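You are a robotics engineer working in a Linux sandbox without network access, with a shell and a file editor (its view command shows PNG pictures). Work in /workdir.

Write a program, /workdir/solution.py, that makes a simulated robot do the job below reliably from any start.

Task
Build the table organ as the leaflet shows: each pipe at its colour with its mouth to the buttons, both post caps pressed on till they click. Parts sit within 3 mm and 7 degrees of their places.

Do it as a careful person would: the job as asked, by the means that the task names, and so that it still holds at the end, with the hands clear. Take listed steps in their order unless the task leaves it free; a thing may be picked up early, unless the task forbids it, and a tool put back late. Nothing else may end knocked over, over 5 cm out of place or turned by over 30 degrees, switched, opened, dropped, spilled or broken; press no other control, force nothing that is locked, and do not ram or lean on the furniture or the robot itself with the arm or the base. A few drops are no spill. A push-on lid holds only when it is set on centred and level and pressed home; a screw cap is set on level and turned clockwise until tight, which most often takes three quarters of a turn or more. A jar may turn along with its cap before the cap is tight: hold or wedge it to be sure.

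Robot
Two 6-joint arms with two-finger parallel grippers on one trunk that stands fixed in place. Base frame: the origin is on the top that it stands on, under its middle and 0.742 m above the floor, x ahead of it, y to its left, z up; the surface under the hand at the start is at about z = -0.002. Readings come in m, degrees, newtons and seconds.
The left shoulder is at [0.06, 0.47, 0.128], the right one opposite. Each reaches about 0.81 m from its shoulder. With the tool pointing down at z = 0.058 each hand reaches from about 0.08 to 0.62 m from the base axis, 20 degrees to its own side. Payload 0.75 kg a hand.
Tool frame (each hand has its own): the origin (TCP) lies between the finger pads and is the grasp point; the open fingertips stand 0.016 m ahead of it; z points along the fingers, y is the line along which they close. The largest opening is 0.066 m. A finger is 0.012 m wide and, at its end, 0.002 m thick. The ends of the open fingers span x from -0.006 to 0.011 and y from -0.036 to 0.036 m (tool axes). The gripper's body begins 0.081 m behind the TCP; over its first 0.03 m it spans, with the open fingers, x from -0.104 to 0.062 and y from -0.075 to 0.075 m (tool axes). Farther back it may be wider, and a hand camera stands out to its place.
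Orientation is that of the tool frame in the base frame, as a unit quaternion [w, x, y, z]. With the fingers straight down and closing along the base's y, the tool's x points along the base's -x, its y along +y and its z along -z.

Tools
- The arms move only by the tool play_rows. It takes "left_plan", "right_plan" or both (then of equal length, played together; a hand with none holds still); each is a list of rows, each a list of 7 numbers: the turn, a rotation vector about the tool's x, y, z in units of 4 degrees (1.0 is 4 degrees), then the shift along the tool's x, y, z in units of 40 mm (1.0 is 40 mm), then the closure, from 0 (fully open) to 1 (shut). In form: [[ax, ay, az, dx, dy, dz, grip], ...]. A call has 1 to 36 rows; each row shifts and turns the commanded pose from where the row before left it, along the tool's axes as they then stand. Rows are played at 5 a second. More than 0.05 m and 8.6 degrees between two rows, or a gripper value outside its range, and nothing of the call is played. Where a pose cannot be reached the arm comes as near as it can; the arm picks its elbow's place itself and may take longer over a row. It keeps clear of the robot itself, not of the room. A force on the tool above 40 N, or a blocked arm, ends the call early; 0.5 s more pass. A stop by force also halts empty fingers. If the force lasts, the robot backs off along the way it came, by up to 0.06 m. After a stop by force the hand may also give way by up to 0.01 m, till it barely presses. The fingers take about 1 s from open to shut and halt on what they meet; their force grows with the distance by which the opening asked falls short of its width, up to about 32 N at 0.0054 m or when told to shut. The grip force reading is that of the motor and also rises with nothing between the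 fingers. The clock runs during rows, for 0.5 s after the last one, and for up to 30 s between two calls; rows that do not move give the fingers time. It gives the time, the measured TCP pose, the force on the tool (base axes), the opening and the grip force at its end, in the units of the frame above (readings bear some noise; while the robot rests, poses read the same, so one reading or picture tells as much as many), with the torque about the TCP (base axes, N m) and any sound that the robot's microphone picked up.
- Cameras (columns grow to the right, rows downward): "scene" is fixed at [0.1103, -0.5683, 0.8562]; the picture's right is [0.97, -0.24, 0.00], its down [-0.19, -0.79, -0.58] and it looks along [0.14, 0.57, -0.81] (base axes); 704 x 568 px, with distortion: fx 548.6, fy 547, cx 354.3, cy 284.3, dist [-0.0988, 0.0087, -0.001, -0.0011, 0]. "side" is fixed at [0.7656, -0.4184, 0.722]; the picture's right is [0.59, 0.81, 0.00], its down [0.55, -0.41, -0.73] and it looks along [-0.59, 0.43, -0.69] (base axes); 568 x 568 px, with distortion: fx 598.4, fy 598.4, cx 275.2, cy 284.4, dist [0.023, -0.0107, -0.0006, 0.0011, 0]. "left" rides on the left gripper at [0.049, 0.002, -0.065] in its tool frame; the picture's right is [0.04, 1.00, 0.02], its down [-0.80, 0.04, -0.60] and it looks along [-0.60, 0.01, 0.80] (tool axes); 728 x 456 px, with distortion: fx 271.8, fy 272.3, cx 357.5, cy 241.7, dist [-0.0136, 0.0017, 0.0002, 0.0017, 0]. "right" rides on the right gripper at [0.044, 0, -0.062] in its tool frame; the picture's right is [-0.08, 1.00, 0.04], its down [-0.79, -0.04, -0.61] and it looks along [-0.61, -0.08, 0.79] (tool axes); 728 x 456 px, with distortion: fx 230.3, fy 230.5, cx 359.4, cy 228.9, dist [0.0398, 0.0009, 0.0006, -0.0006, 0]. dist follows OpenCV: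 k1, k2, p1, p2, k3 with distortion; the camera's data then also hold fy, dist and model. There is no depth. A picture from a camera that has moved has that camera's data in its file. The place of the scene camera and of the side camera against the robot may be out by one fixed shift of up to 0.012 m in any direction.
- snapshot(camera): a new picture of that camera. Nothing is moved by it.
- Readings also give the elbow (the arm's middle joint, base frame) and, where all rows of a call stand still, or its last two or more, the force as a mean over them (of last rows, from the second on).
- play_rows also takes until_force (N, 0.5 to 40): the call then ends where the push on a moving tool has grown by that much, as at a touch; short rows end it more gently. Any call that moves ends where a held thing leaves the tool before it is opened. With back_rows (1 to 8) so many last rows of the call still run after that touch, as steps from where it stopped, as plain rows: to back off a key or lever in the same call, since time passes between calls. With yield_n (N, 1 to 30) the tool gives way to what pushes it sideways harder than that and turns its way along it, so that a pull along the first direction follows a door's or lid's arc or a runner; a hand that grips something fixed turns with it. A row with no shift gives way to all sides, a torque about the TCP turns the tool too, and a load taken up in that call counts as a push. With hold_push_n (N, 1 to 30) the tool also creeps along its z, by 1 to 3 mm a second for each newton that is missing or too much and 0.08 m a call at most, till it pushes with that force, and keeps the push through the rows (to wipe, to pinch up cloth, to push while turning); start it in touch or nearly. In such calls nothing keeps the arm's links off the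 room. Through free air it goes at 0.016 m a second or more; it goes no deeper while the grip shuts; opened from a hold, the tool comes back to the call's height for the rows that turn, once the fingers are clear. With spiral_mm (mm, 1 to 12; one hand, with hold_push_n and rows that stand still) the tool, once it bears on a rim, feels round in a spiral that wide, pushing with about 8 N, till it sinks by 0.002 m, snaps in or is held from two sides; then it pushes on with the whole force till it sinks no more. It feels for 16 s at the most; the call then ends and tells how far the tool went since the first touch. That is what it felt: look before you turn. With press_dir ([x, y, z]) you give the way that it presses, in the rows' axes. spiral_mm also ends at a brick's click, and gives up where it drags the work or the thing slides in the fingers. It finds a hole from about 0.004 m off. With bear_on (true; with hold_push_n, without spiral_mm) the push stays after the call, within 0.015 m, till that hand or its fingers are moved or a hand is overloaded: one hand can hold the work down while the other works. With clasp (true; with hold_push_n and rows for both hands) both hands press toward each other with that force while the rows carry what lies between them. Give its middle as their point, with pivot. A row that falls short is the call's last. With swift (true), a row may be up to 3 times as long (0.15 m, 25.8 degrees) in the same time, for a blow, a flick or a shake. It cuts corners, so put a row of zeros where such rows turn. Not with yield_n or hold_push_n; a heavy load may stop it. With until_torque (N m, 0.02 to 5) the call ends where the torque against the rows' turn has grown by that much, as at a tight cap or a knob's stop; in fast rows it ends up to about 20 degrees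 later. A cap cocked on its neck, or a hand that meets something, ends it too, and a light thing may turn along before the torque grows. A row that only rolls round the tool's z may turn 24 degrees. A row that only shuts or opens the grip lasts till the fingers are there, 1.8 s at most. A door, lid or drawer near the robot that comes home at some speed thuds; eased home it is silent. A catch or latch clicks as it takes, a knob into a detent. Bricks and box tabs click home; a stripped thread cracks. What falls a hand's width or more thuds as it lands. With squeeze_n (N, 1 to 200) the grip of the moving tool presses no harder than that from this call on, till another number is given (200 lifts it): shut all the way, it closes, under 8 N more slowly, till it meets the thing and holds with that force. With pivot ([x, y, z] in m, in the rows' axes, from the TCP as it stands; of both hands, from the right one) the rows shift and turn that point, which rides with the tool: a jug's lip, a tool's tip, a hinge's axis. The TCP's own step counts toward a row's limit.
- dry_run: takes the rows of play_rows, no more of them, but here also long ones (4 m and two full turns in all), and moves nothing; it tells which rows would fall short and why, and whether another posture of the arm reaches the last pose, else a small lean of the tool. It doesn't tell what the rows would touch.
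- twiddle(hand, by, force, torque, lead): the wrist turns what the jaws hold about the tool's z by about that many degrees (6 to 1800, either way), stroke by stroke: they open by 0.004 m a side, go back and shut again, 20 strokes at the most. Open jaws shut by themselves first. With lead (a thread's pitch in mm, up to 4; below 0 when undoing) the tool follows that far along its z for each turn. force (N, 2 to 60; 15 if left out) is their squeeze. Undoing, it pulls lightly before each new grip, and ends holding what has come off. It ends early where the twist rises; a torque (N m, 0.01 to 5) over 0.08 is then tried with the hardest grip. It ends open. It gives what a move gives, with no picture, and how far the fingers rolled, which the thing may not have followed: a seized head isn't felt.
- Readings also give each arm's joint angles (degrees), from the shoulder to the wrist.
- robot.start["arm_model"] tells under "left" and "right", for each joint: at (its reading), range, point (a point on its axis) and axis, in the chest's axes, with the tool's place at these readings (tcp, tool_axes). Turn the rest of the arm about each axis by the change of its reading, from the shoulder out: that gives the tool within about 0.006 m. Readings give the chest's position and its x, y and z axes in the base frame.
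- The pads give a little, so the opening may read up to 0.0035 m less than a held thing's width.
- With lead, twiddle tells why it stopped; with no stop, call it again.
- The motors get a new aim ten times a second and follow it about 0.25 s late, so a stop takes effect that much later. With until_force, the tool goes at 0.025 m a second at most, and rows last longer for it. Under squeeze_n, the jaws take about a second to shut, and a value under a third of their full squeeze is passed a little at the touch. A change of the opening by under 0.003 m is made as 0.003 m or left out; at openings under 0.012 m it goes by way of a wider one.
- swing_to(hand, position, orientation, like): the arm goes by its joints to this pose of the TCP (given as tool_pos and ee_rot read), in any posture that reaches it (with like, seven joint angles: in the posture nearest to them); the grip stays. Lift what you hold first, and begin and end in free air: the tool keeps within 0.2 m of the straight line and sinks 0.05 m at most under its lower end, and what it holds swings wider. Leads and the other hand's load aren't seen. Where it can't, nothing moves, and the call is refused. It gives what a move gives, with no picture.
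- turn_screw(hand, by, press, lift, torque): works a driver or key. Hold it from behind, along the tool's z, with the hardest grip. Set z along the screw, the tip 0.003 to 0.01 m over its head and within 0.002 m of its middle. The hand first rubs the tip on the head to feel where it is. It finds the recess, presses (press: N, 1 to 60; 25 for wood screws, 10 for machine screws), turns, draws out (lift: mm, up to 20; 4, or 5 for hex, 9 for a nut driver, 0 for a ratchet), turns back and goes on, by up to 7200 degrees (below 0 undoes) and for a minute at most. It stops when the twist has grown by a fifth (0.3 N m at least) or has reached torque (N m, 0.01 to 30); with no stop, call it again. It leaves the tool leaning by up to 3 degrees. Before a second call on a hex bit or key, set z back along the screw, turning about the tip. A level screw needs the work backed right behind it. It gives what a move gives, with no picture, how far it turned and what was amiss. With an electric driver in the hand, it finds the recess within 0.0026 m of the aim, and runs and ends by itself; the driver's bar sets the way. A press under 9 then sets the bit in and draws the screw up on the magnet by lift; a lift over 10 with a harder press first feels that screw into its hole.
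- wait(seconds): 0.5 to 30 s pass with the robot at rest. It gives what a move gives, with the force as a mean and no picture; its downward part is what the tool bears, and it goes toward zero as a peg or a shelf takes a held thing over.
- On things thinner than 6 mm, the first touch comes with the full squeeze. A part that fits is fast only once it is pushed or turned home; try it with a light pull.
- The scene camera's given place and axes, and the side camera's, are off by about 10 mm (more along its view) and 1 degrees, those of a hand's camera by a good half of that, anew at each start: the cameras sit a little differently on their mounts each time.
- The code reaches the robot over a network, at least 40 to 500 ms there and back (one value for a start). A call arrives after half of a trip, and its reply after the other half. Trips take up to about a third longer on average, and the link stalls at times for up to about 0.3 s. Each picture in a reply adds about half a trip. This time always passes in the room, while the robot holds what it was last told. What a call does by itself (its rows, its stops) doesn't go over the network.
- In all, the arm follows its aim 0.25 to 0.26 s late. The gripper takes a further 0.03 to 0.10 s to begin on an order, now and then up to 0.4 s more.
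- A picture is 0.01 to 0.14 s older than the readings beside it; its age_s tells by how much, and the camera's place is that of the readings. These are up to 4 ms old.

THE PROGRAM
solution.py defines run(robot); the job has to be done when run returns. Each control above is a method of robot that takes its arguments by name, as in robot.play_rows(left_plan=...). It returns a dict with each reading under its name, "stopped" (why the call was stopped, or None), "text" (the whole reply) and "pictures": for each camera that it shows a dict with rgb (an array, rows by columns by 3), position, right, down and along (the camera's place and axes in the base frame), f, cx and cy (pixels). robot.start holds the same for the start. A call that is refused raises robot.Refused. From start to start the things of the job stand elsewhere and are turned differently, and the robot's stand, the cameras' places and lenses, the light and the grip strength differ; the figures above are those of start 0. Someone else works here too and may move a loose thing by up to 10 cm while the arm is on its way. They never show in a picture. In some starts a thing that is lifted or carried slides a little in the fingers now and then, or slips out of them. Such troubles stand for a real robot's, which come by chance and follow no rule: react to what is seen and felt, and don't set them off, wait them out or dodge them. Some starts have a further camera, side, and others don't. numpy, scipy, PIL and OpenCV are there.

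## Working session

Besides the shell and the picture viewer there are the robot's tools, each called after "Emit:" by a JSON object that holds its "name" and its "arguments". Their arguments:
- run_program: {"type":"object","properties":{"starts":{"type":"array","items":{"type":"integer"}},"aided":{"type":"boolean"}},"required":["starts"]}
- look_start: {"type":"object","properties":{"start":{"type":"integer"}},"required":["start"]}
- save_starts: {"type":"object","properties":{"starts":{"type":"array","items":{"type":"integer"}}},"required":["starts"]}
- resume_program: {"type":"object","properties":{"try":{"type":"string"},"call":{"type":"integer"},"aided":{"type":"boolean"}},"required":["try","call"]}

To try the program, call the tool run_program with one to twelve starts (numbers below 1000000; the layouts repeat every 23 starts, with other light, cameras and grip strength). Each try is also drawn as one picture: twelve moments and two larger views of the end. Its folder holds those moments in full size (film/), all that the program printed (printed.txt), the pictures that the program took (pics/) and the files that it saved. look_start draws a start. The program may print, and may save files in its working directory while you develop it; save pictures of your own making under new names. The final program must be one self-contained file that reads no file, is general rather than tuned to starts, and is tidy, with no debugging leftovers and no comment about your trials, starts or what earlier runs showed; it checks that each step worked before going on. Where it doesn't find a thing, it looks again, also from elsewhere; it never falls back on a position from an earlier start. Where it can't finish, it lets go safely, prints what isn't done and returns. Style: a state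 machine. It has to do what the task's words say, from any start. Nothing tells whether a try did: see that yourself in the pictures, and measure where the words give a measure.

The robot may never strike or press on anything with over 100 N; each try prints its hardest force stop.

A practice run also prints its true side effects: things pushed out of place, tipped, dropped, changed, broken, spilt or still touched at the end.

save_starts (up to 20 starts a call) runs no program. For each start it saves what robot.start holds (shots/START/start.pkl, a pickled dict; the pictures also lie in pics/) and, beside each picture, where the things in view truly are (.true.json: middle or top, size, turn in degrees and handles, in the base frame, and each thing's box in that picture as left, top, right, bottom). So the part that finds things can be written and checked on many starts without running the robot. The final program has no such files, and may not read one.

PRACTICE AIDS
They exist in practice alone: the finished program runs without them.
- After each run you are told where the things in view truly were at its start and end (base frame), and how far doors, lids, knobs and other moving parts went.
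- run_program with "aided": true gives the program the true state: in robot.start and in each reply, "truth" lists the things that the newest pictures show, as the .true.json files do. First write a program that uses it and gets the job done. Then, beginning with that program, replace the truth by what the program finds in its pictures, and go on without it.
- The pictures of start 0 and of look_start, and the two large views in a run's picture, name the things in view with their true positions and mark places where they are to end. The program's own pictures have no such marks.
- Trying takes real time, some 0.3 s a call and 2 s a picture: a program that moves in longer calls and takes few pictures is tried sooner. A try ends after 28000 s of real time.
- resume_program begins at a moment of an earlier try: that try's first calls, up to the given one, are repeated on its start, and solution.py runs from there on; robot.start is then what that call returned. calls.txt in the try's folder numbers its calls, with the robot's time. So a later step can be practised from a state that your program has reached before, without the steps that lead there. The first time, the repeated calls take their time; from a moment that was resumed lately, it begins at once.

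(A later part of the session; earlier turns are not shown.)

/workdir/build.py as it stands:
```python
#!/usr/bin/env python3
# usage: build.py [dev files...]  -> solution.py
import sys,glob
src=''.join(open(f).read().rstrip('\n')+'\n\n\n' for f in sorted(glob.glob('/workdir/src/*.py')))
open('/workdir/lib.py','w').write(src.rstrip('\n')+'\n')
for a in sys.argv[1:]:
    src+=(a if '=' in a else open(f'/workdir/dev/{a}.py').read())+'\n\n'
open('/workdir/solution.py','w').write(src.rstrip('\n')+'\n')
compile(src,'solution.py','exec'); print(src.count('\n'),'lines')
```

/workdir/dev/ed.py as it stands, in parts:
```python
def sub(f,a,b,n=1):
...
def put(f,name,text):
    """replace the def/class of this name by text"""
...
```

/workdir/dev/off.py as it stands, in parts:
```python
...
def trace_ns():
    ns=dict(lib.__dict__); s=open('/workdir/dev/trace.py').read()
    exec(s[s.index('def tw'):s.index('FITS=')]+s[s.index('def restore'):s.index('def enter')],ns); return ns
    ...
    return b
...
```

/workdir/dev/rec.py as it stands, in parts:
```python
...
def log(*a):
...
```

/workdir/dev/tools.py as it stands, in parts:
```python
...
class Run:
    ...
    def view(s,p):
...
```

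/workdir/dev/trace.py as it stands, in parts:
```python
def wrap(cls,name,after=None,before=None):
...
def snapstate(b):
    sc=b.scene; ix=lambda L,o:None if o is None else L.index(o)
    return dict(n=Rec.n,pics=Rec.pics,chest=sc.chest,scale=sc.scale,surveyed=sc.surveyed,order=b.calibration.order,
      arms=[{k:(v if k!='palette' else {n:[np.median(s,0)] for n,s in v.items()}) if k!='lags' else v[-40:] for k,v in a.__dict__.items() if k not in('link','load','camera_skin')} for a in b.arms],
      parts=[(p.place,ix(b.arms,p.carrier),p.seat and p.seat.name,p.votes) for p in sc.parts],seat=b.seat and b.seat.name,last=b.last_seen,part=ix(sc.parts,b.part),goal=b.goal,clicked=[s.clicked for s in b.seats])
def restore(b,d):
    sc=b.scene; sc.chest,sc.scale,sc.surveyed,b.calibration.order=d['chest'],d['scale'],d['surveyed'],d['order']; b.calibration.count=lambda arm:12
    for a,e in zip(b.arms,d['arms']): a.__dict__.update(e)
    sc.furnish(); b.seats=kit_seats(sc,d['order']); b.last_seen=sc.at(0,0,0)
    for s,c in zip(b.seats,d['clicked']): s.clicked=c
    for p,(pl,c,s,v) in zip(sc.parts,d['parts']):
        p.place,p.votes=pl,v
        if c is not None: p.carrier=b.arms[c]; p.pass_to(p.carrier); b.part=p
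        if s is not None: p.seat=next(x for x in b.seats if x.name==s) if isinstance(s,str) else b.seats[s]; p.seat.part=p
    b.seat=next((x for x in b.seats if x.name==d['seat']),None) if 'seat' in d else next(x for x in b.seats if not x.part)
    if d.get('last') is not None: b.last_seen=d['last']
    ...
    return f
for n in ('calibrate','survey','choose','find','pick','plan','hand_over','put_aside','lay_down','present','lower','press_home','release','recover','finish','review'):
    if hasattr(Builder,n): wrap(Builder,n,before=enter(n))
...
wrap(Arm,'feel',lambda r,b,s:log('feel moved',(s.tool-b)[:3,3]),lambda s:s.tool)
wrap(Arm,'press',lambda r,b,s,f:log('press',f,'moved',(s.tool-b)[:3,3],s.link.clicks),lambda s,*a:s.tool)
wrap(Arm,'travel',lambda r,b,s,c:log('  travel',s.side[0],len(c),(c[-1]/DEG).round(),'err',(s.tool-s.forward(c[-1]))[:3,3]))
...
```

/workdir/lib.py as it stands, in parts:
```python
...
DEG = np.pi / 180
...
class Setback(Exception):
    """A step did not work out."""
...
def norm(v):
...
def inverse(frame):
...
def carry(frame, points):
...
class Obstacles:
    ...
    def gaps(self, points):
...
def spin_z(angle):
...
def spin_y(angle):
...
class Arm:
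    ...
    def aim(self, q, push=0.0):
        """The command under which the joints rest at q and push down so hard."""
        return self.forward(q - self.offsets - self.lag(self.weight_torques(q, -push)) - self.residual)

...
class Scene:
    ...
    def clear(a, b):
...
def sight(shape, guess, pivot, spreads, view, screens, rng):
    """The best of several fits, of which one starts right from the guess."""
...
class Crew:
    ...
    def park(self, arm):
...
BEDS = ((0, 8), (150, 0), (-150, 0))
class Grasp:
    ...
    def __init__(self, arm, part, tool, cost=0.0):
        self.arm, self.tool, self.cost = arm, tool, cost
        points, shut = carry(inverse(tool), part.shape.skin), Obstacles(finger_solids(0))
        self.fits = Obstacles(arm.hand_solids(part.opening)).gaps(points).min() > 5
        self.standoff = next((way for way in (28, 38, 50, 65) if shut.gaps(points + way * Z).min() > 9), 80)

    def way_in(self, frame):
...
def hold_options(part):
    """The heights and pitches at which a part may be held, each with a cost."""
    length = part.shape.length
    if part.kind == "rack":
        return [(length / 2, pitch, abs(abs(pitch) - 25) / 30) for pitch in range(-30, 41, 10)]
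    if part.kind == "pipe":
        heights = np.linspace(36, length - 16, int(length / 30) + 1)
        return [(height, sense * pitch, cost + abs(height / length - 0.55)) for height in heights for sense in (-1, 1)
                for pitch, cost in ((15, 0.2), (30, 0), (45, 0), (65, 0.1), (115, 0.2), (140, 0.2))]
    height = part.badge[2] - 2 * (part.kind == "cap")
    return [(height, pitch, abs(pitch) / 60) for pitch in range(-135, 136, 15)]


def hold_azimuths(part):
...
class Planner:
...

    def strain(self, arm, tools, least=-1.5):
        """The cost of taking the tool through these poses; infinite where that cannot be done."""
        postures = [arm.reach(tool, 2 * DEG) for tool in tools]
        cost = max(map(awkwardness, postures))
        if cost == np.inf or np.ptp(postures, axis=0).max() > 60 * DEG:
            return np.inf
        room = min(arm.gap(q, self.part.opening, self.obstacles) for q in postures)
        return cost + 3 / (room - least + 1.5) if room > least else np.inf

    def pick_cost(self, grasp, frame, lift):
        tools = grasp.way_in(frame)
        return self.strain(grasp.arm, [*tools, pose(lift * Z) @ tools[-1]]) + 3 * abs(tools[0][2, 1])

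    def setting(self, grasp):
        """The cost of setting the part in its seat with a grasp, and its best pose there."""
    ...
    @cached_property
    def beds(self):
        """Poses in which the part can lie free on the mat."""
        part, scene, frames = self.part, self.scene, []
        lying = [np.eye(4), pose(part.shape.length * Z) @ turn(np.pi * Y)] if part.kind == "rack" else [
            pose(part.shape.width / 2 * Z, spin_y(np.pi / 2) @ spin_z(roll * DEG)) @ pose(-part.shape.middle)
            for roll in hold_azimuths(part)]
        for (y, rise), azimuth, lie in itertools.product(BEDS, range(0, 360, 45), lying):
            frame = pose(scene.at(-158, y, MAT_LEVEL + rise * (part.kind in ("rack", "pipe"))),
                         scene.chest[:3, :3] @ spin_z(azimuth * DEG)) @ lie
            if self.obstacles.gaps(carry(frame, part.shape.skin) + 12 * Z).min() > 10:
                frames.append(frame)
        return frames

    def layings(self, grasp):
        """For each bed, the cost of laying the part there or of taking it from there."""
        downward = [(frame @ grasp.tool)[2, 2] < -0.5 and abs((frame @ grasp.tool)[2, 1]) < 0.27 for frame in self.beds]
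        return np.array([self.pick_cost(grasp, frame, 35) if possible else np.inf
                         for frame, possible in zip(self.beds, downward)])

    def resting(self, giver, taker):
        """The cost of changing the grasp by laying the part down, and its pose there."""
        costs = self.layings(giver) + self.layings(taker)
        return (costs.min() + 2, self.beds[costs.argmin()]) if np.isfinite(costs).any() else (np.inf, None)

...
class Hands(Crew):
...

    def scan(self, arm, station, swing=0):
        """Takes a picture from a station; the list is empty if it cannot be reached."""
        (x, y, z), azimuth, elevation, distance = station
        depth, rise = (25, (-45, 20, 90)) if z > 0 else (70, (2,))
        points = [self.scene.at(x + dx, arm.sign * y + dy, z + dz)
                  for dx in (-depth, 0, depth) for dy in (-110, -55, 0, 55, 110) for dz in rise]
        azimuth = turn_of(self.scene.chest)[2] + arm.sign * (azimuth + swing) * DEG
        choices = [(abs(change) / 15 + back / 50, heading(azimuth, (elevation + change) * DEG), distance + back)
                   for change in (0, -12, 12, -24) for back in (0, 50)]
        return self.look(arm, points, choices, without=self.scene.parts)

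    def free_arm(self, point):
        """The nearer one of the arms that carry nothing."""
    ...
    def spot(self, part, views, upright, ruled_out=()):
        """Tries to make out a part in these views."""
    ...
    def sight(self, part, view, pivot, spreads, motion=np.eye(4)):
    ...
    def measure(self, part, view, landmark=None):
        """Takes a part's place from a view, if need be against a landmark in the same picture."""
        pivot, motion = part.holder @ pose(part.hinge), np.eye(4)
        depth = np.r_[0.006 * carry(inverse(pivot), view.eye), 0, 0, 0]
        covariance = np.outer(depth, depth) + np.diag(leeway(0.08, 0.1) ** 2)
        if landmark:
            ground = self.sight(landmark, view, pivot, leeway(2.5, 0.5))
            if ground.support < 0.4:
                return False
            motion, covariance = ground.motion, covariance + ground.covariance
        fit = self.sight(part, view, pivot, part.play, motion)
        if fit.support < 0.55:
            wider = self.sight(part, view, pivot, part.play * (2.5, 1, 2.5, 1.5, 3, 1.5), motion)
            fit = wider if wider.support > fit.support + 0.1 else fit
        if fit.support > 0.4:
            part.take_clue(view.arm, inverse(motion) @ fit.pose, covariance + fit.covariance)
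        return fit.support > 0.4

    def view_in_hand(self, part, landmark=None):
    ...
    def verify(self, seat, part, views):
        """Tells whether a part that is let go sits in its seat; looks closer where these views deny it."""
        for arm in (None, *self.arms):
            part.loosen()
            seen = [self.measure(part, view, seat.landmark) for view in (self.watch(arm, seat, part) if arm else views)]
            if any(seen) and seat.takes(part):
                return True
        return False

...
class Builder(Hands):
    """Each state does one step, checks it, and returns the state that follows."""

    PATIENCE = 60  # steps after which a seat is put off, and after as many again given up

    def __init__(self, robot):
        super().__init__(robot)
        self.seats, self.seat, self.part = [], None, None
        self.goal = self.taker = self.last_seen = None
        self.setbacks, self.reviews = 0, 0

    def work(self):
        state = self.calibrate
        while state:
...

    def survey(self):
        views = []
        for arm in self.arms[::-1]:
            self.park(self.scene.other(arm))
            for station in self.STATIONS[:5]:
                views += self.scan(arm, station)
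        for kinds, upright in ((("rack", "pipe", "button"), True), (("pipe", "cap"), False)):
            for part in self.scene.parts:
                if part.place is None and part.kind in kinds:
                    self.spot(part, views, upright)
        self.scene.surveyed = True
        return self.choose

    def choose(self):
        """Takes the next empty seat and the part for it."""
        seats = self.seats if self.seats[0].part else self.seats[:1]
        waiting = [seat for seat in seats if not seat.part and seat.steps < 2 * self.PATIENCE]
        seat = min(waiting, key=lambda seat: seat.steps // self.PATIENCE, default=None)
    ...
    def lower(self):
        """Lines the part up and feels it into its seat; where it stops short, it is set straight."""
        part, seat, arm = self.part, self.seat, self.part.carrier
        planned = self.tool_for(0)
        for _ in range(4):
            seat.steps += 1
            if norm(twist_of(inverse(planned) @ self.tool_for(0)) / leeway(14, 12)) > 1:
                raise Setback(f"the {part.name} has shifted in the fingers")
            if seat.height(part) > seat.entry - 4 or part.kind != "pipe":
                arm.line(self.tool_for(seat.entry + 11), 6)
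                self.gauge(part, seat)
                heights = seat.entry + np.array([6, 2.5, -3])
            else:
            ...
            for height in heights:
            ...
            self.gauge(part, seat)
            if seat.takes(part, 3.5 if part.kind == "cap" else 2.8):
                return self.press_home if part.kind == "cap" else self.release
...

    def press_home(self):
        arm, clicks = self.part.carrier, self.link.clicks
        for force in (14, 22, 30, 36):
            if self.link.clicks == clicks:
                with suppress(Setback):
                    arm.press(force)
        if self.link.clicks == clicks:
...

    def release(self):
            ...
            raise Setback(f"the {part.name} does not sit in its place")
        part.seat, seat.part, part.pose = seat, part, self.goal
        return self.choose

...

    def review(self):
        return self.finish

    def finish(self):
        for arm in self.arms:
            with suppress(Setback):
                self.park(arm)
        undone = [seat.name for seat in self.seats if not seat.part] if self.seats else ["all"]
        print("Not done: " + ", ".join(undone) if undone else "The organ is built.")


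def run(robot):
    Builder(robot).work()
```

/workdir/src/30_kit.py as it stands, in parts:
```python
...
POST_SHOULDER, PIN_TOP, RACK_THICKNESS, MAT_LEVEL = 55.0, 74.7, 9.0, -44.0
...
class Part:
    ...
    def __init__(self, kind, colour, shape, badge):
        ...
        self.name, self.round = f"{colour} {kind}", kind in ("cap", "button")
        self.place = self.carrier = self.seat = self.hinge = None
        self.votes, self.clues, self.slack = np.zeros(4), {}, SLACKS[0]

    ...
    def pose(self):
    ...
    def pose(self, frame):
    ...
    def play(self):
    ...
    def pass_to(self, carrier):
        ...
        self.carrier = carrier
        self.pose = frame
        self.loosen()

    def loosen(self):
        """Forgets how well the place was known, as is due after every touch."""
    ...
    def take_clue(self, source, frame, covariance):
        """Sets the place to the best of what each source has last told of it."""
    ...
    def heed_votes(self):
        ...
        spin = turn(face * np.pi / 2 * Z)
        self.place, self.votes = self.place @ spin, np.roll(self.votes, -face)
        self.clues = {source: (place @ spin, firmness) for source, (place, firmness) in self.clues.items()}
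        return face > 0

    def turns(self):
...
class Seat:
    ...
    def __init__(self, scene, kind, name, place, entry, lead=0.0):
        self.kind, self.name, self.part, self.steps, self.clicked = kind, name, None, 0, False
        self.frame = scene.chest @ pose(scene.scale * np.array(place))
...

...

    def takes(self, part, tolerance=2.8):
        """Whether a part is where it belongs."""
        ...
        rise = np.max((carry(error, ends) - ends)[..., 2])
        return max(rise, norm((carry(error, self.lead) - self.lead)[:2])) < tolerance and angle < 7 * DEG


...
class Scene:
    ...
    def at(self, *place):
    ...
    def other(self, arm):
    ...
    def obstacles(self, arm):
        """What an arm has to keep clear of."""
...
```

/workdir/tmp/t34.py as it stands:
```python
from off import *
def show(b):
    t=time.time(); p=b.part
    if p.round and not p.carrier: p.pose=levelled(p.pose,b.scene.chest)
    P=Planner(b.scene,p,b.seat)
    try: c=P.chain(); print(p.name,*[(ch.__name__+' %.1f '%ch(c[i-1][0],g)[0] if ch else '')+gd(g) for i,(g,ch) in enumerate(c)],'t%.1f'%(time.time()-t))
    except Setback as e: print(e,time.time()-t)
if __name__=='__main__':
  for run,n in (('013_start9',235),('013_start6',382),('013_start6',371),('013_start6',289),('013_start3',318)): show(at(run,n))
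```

View /workdir/tmp/m.png

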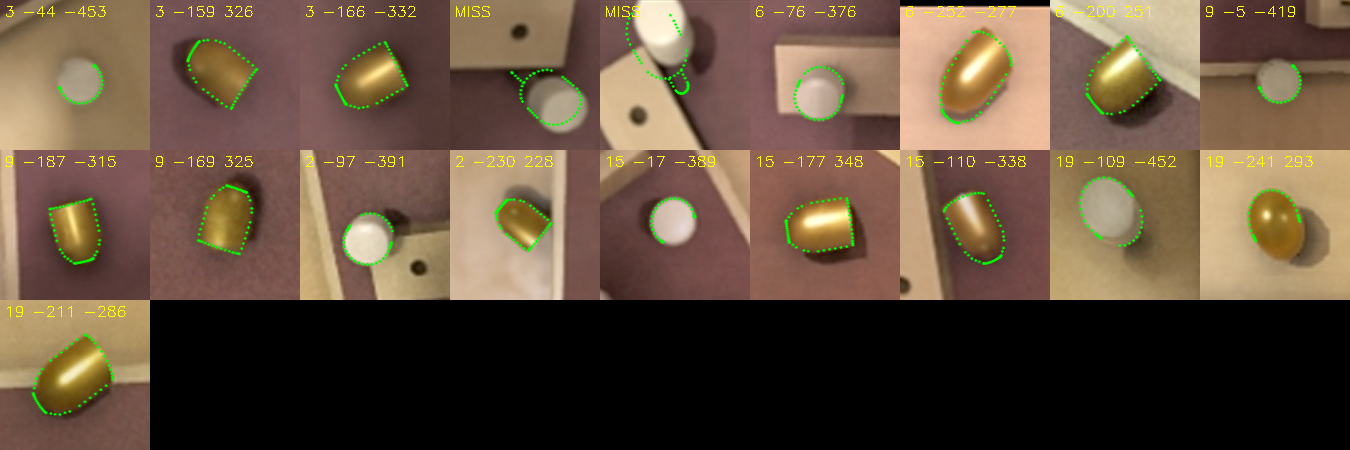

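```bash
cd /workdir && cat > tmp/e5.py <<'E'
from ed import *
put('20','press','''
    def press(self, most):
        """Presses straight down, ever harder up to a force, till a click is heard; tells whether it was."""
        q, clicks, push = self.joints, self.link.clicks, 15.0
        while self.link.clicks == clicks and self.link.state[self.side + "_force"][2] < most and push < 4 * most:
            push += 7
            self.play([self.aim(q, push - short) for short in (4, 0, 0)])
        self.play([self.aim(q, push * share) for share in (0.8, 0.6, 0.4, 0.2, 0.05, 0.05)])
        return self.link.clicks > clicks
''')
sub('20','"""The command under which the joints rest at q and push down so hard."""','"""The command under which the joints rest at q and bear down as if with a further weight."""')
sub('30','self.place = self.carrier = self.seat = self.hinge = None','self.place = self.first_place = self.carrier = self.seat = self.hinge = None')
sub('30','''        self.pose = frame
        self.loosen()
''','''        self.pose = frame
        self.first_place = self.place
        self.loosen()
''')
sub('30','''        self.place, self.votes = self.place @ spin, np.roll(self.votes, -face)
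''','''        self.place, self.votes = self.place @ spin, np.roll(self.votes, -face)
        if self.carrier:
            self.first_place = self.first_place @ spin
''')
sub('30',', self.steps, self.clicked = kind, name, None, 0, False',', self.steps = kind, name, None, 0')
sub('30','def takes(self, part, tolerance=2.8):','def takes(self, part, too_high=2.5):')
sub('30','return max(rise, norm((carry(error, self.lead) - self.lead)[:2])) < tolerance and angle < 7 * DEG','return rise < too_high and norm((carry(error, self.lead) - self.lead)[:2]) < 3 and angle < 7 * DEG')
sub('75','.gaps(points).min() > 5','.gaps(points).min() > part.slack / 4')
sub('75','''    height = part.badge[2] - 2 * (part.kind == "cap")
    return [(height, pitch''','''    return [(part.badge[2], pitch''')
sub('75','def strain(self, arm, tools, least=-1.5):','def strain(self, arm, tools, least):')
put('75','pick_cost','''
    def pick_cost(self, grasp, frame, lift):
        tools, least = grasp.way_in(frame), self.part.slack / 4 - 6.5
        return self.strain(grasp.arm, [*tools, pose(lift * Z) @ tools[-1]], least) + 3 * abs(tools[0][2, 1])
''')
put('75','beds','''
    def beds(self):
        """Poses in which the part can be left free on the mat, each with a cost."""
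        part, scene, beds = self.part, self.scene, []
        stances = [(np.eye(4), 2 if part.kind in ("rack", "cap") else 25)]
        if part.kind != "rack":
            stances += [(pose(part.shape.width / 2 * Z, spin_y(np.pi / 2) @ spin_z(roll * DEG))
                         @ pose(-part.shape.middle), 2) for roll in hold_azimuths(part)]
        for (y, rise), azimuth, (stance, cost) in itertools.product(BEDS, range(0, 360, 45), stances):
            frame = pose(scene.at(-158, y, MAT_LEVEL + rise * (not part.round)),
                         scene.chest[:3, :3] @ spin_z(azimuth * DEG)) @ stance
            if self.obstacles.gaps(carry(frame, part.shape.skin) + 12 * Z).min() > 10:
                beds.append((frame, cost))
        return beds
''')
put('75','layings','''
    def layings(self, grasp):
        """For each bed, the cost of leaving the part there or of taking it from there."""
        costs = np.full(len(self.beds), np.inf)
        for n, (frame, cost) in enumerate(self.beds):
            _, slope, downward = (frame @ grasp.tool)[2, :3]
            if downward < -0.5 and abs(slope) < 0.27:
                costs[n] = cost / 2 + self.pick_cost(grasp, frame, 35)
        return costs
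''')
sub('75','(costs.min() + 2, self.beds[costs.argmin()])','(costs.min(), self.beds[costs.argmin()][0])')
sub('80','''        if fit.support < 0.55:
            wider = self.sight(part, view, pivot, part.play * (2.5, 1, 2.5, 1.5, 3, 1.5), motion)
            fit = wider if wider.support > fit.support + 0.1 else fit
        if fit.support > 0.4:
            part.take_clue(view.arm, inverse(motion) @ fit.pose, covariance + fit.covariance)
        return fit.support > 0.4
''','''        if fit.support < 0.55 and view.arm is part.carrier:
            back = motion @ part.holder @ part.first_place @ inverse(part.pose)
            wider = self.sight(part, view, pivot, part.play * (2.5, 1, 2.5, 1.5, 3, 1.5), back)
            if wider.support > max(fit.support + 0.1, 0.5):
                fit, part.pose = wider, inverse(motion) @ wider.pose
                part.loosen()
        if fit.support < 0.4 or fit.count < 15:
            return False
        part.take_clue(view.arm, inverse(motion) @ fit.pose, covariance + fit.covariance)
        return True
''')
put('90','survey','''
    def survey(self):
        """Looks over the work place for all the parts."""
        scene, views = self.scene, []
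        for stations, arms in ((self.STATIONS[:5], self.arms[::-1]), (self.STATIONS[5:], self.arms)):
            if all(part.place is not None for part in scene.parts):
                break
            for arm in arms:
                self.park(scene.other(arm))
                views += [view for station in stations for view in self.scan(arm, station)]
            for kinds, upright in ((("rack", "pipe", "button"), True), (("pipe", "cap"), False)):
                for part in scene.parts:
                    if part.place is None and part.kind in kinds:
                        self.spot(part, views, upright)
        scene.surveyed = True
        return self.choose
''')
sub('90','seat.takes(part, 3.5 if part.kind == "cap" else 2.8)','seat.takes(part, self.LET_GO[part.kind])')
sub('90','''given up
''','''given up
    LET_GO = {"rack": 4, "cap": 4, "pipe": 5, "button": 7}  # how far over its place a part is safely in
''')
put('90','press_home','''
    def press_home(self):
        if not self.part.carrier.press(33):
            raise Setback("the cap did not click")
        return self.release
''')
put('90','review','''
    def review(self):
        """Looks whether pipes and buttons still sit in their places."""
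        self.reviews += 1
        for arm in self.arms if self.reviews < 3 else ():
            self.park(self.scene.other(arm))
            views = [view for station in self.FRONT_STATIONS for view in self.scan(arm, station)]
            for seat in self.seats[3:]:
                part = seat.part
                if part and self.free_arm(seat.frame[:3, 3]) is arm and not self.verify(seat, part, views):
                    self.seat, self.part, seat.part, part.seat = seat, part, None, None
                    raise Setback(f"the {part.name} has left its place")
        return self.finish
''')
sub('80','''260)]

    def scan''','''260)]
    FRONT_STATIONS = [((-25, 50, 45), 205, 35, 190), ((-25, 50, 45), 150, 35, 190)]

    def scan''')
sub('80','''            if any(seen) and seat.takes(part):
                return True''','''            if any(seen) and seat.takes(part):
                part.pose = seat.frame
                return True''')
sub('90','part.seat, seat.part, part.pose = seat, part, self.goal','part.seat, seat.part = seat, part')
f='/workdir/dev/trace.py'
sub(f,",clicked=[s.clicked for s in b.seats]",""); sub(f,"    for s,c in zip(b.seats,d['clicked']): s.clicked=c\n","")
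sub(f,"wrap(Arm,'press',lambda r,b,s,f:log('press',f,'moved',(s.tool-b)[:3,3],s.link.clicks),lambda s,*a:s.tool)","FORCES=[]\nwrap(Arm,'play',lambda r,b,s,c:FORCES.append(s.link.state[s.side+'_force']))\nwrap(Arm,'press',lambda r,b,s,f:log('press',r,len(FORCES),max(FORCES,key=lambda f:f[2]),'moved',(s.tool-b)[:3,3]),lambda s,*a:FORCES.clear() or s.tool)")
E
./py tmp/e5.py; python3 build.py rec trace "TMAX=2600; PAT=25"; ./py tmp/t34.py
```

```text
2269 lines
brass cap l(h10 p-90 a180) resting 3.4 l(h10 p-45 a180) t0.8
yellow pipe r(h56 p65 a-180) meeting 1.2 l(h95 p115 a-0) meeting 1.6 r(h115 p65 a90) t0.5
yellow pipe r(h56 p65 a180) meeting 2.2 l(h135 p65 a-90) t0.9
green pipe l(h126 p-15 a180) t0.5
brass cap l(h10 p-30 a180) resting 3.1 r(h10 p0 a-0) t0.5
```

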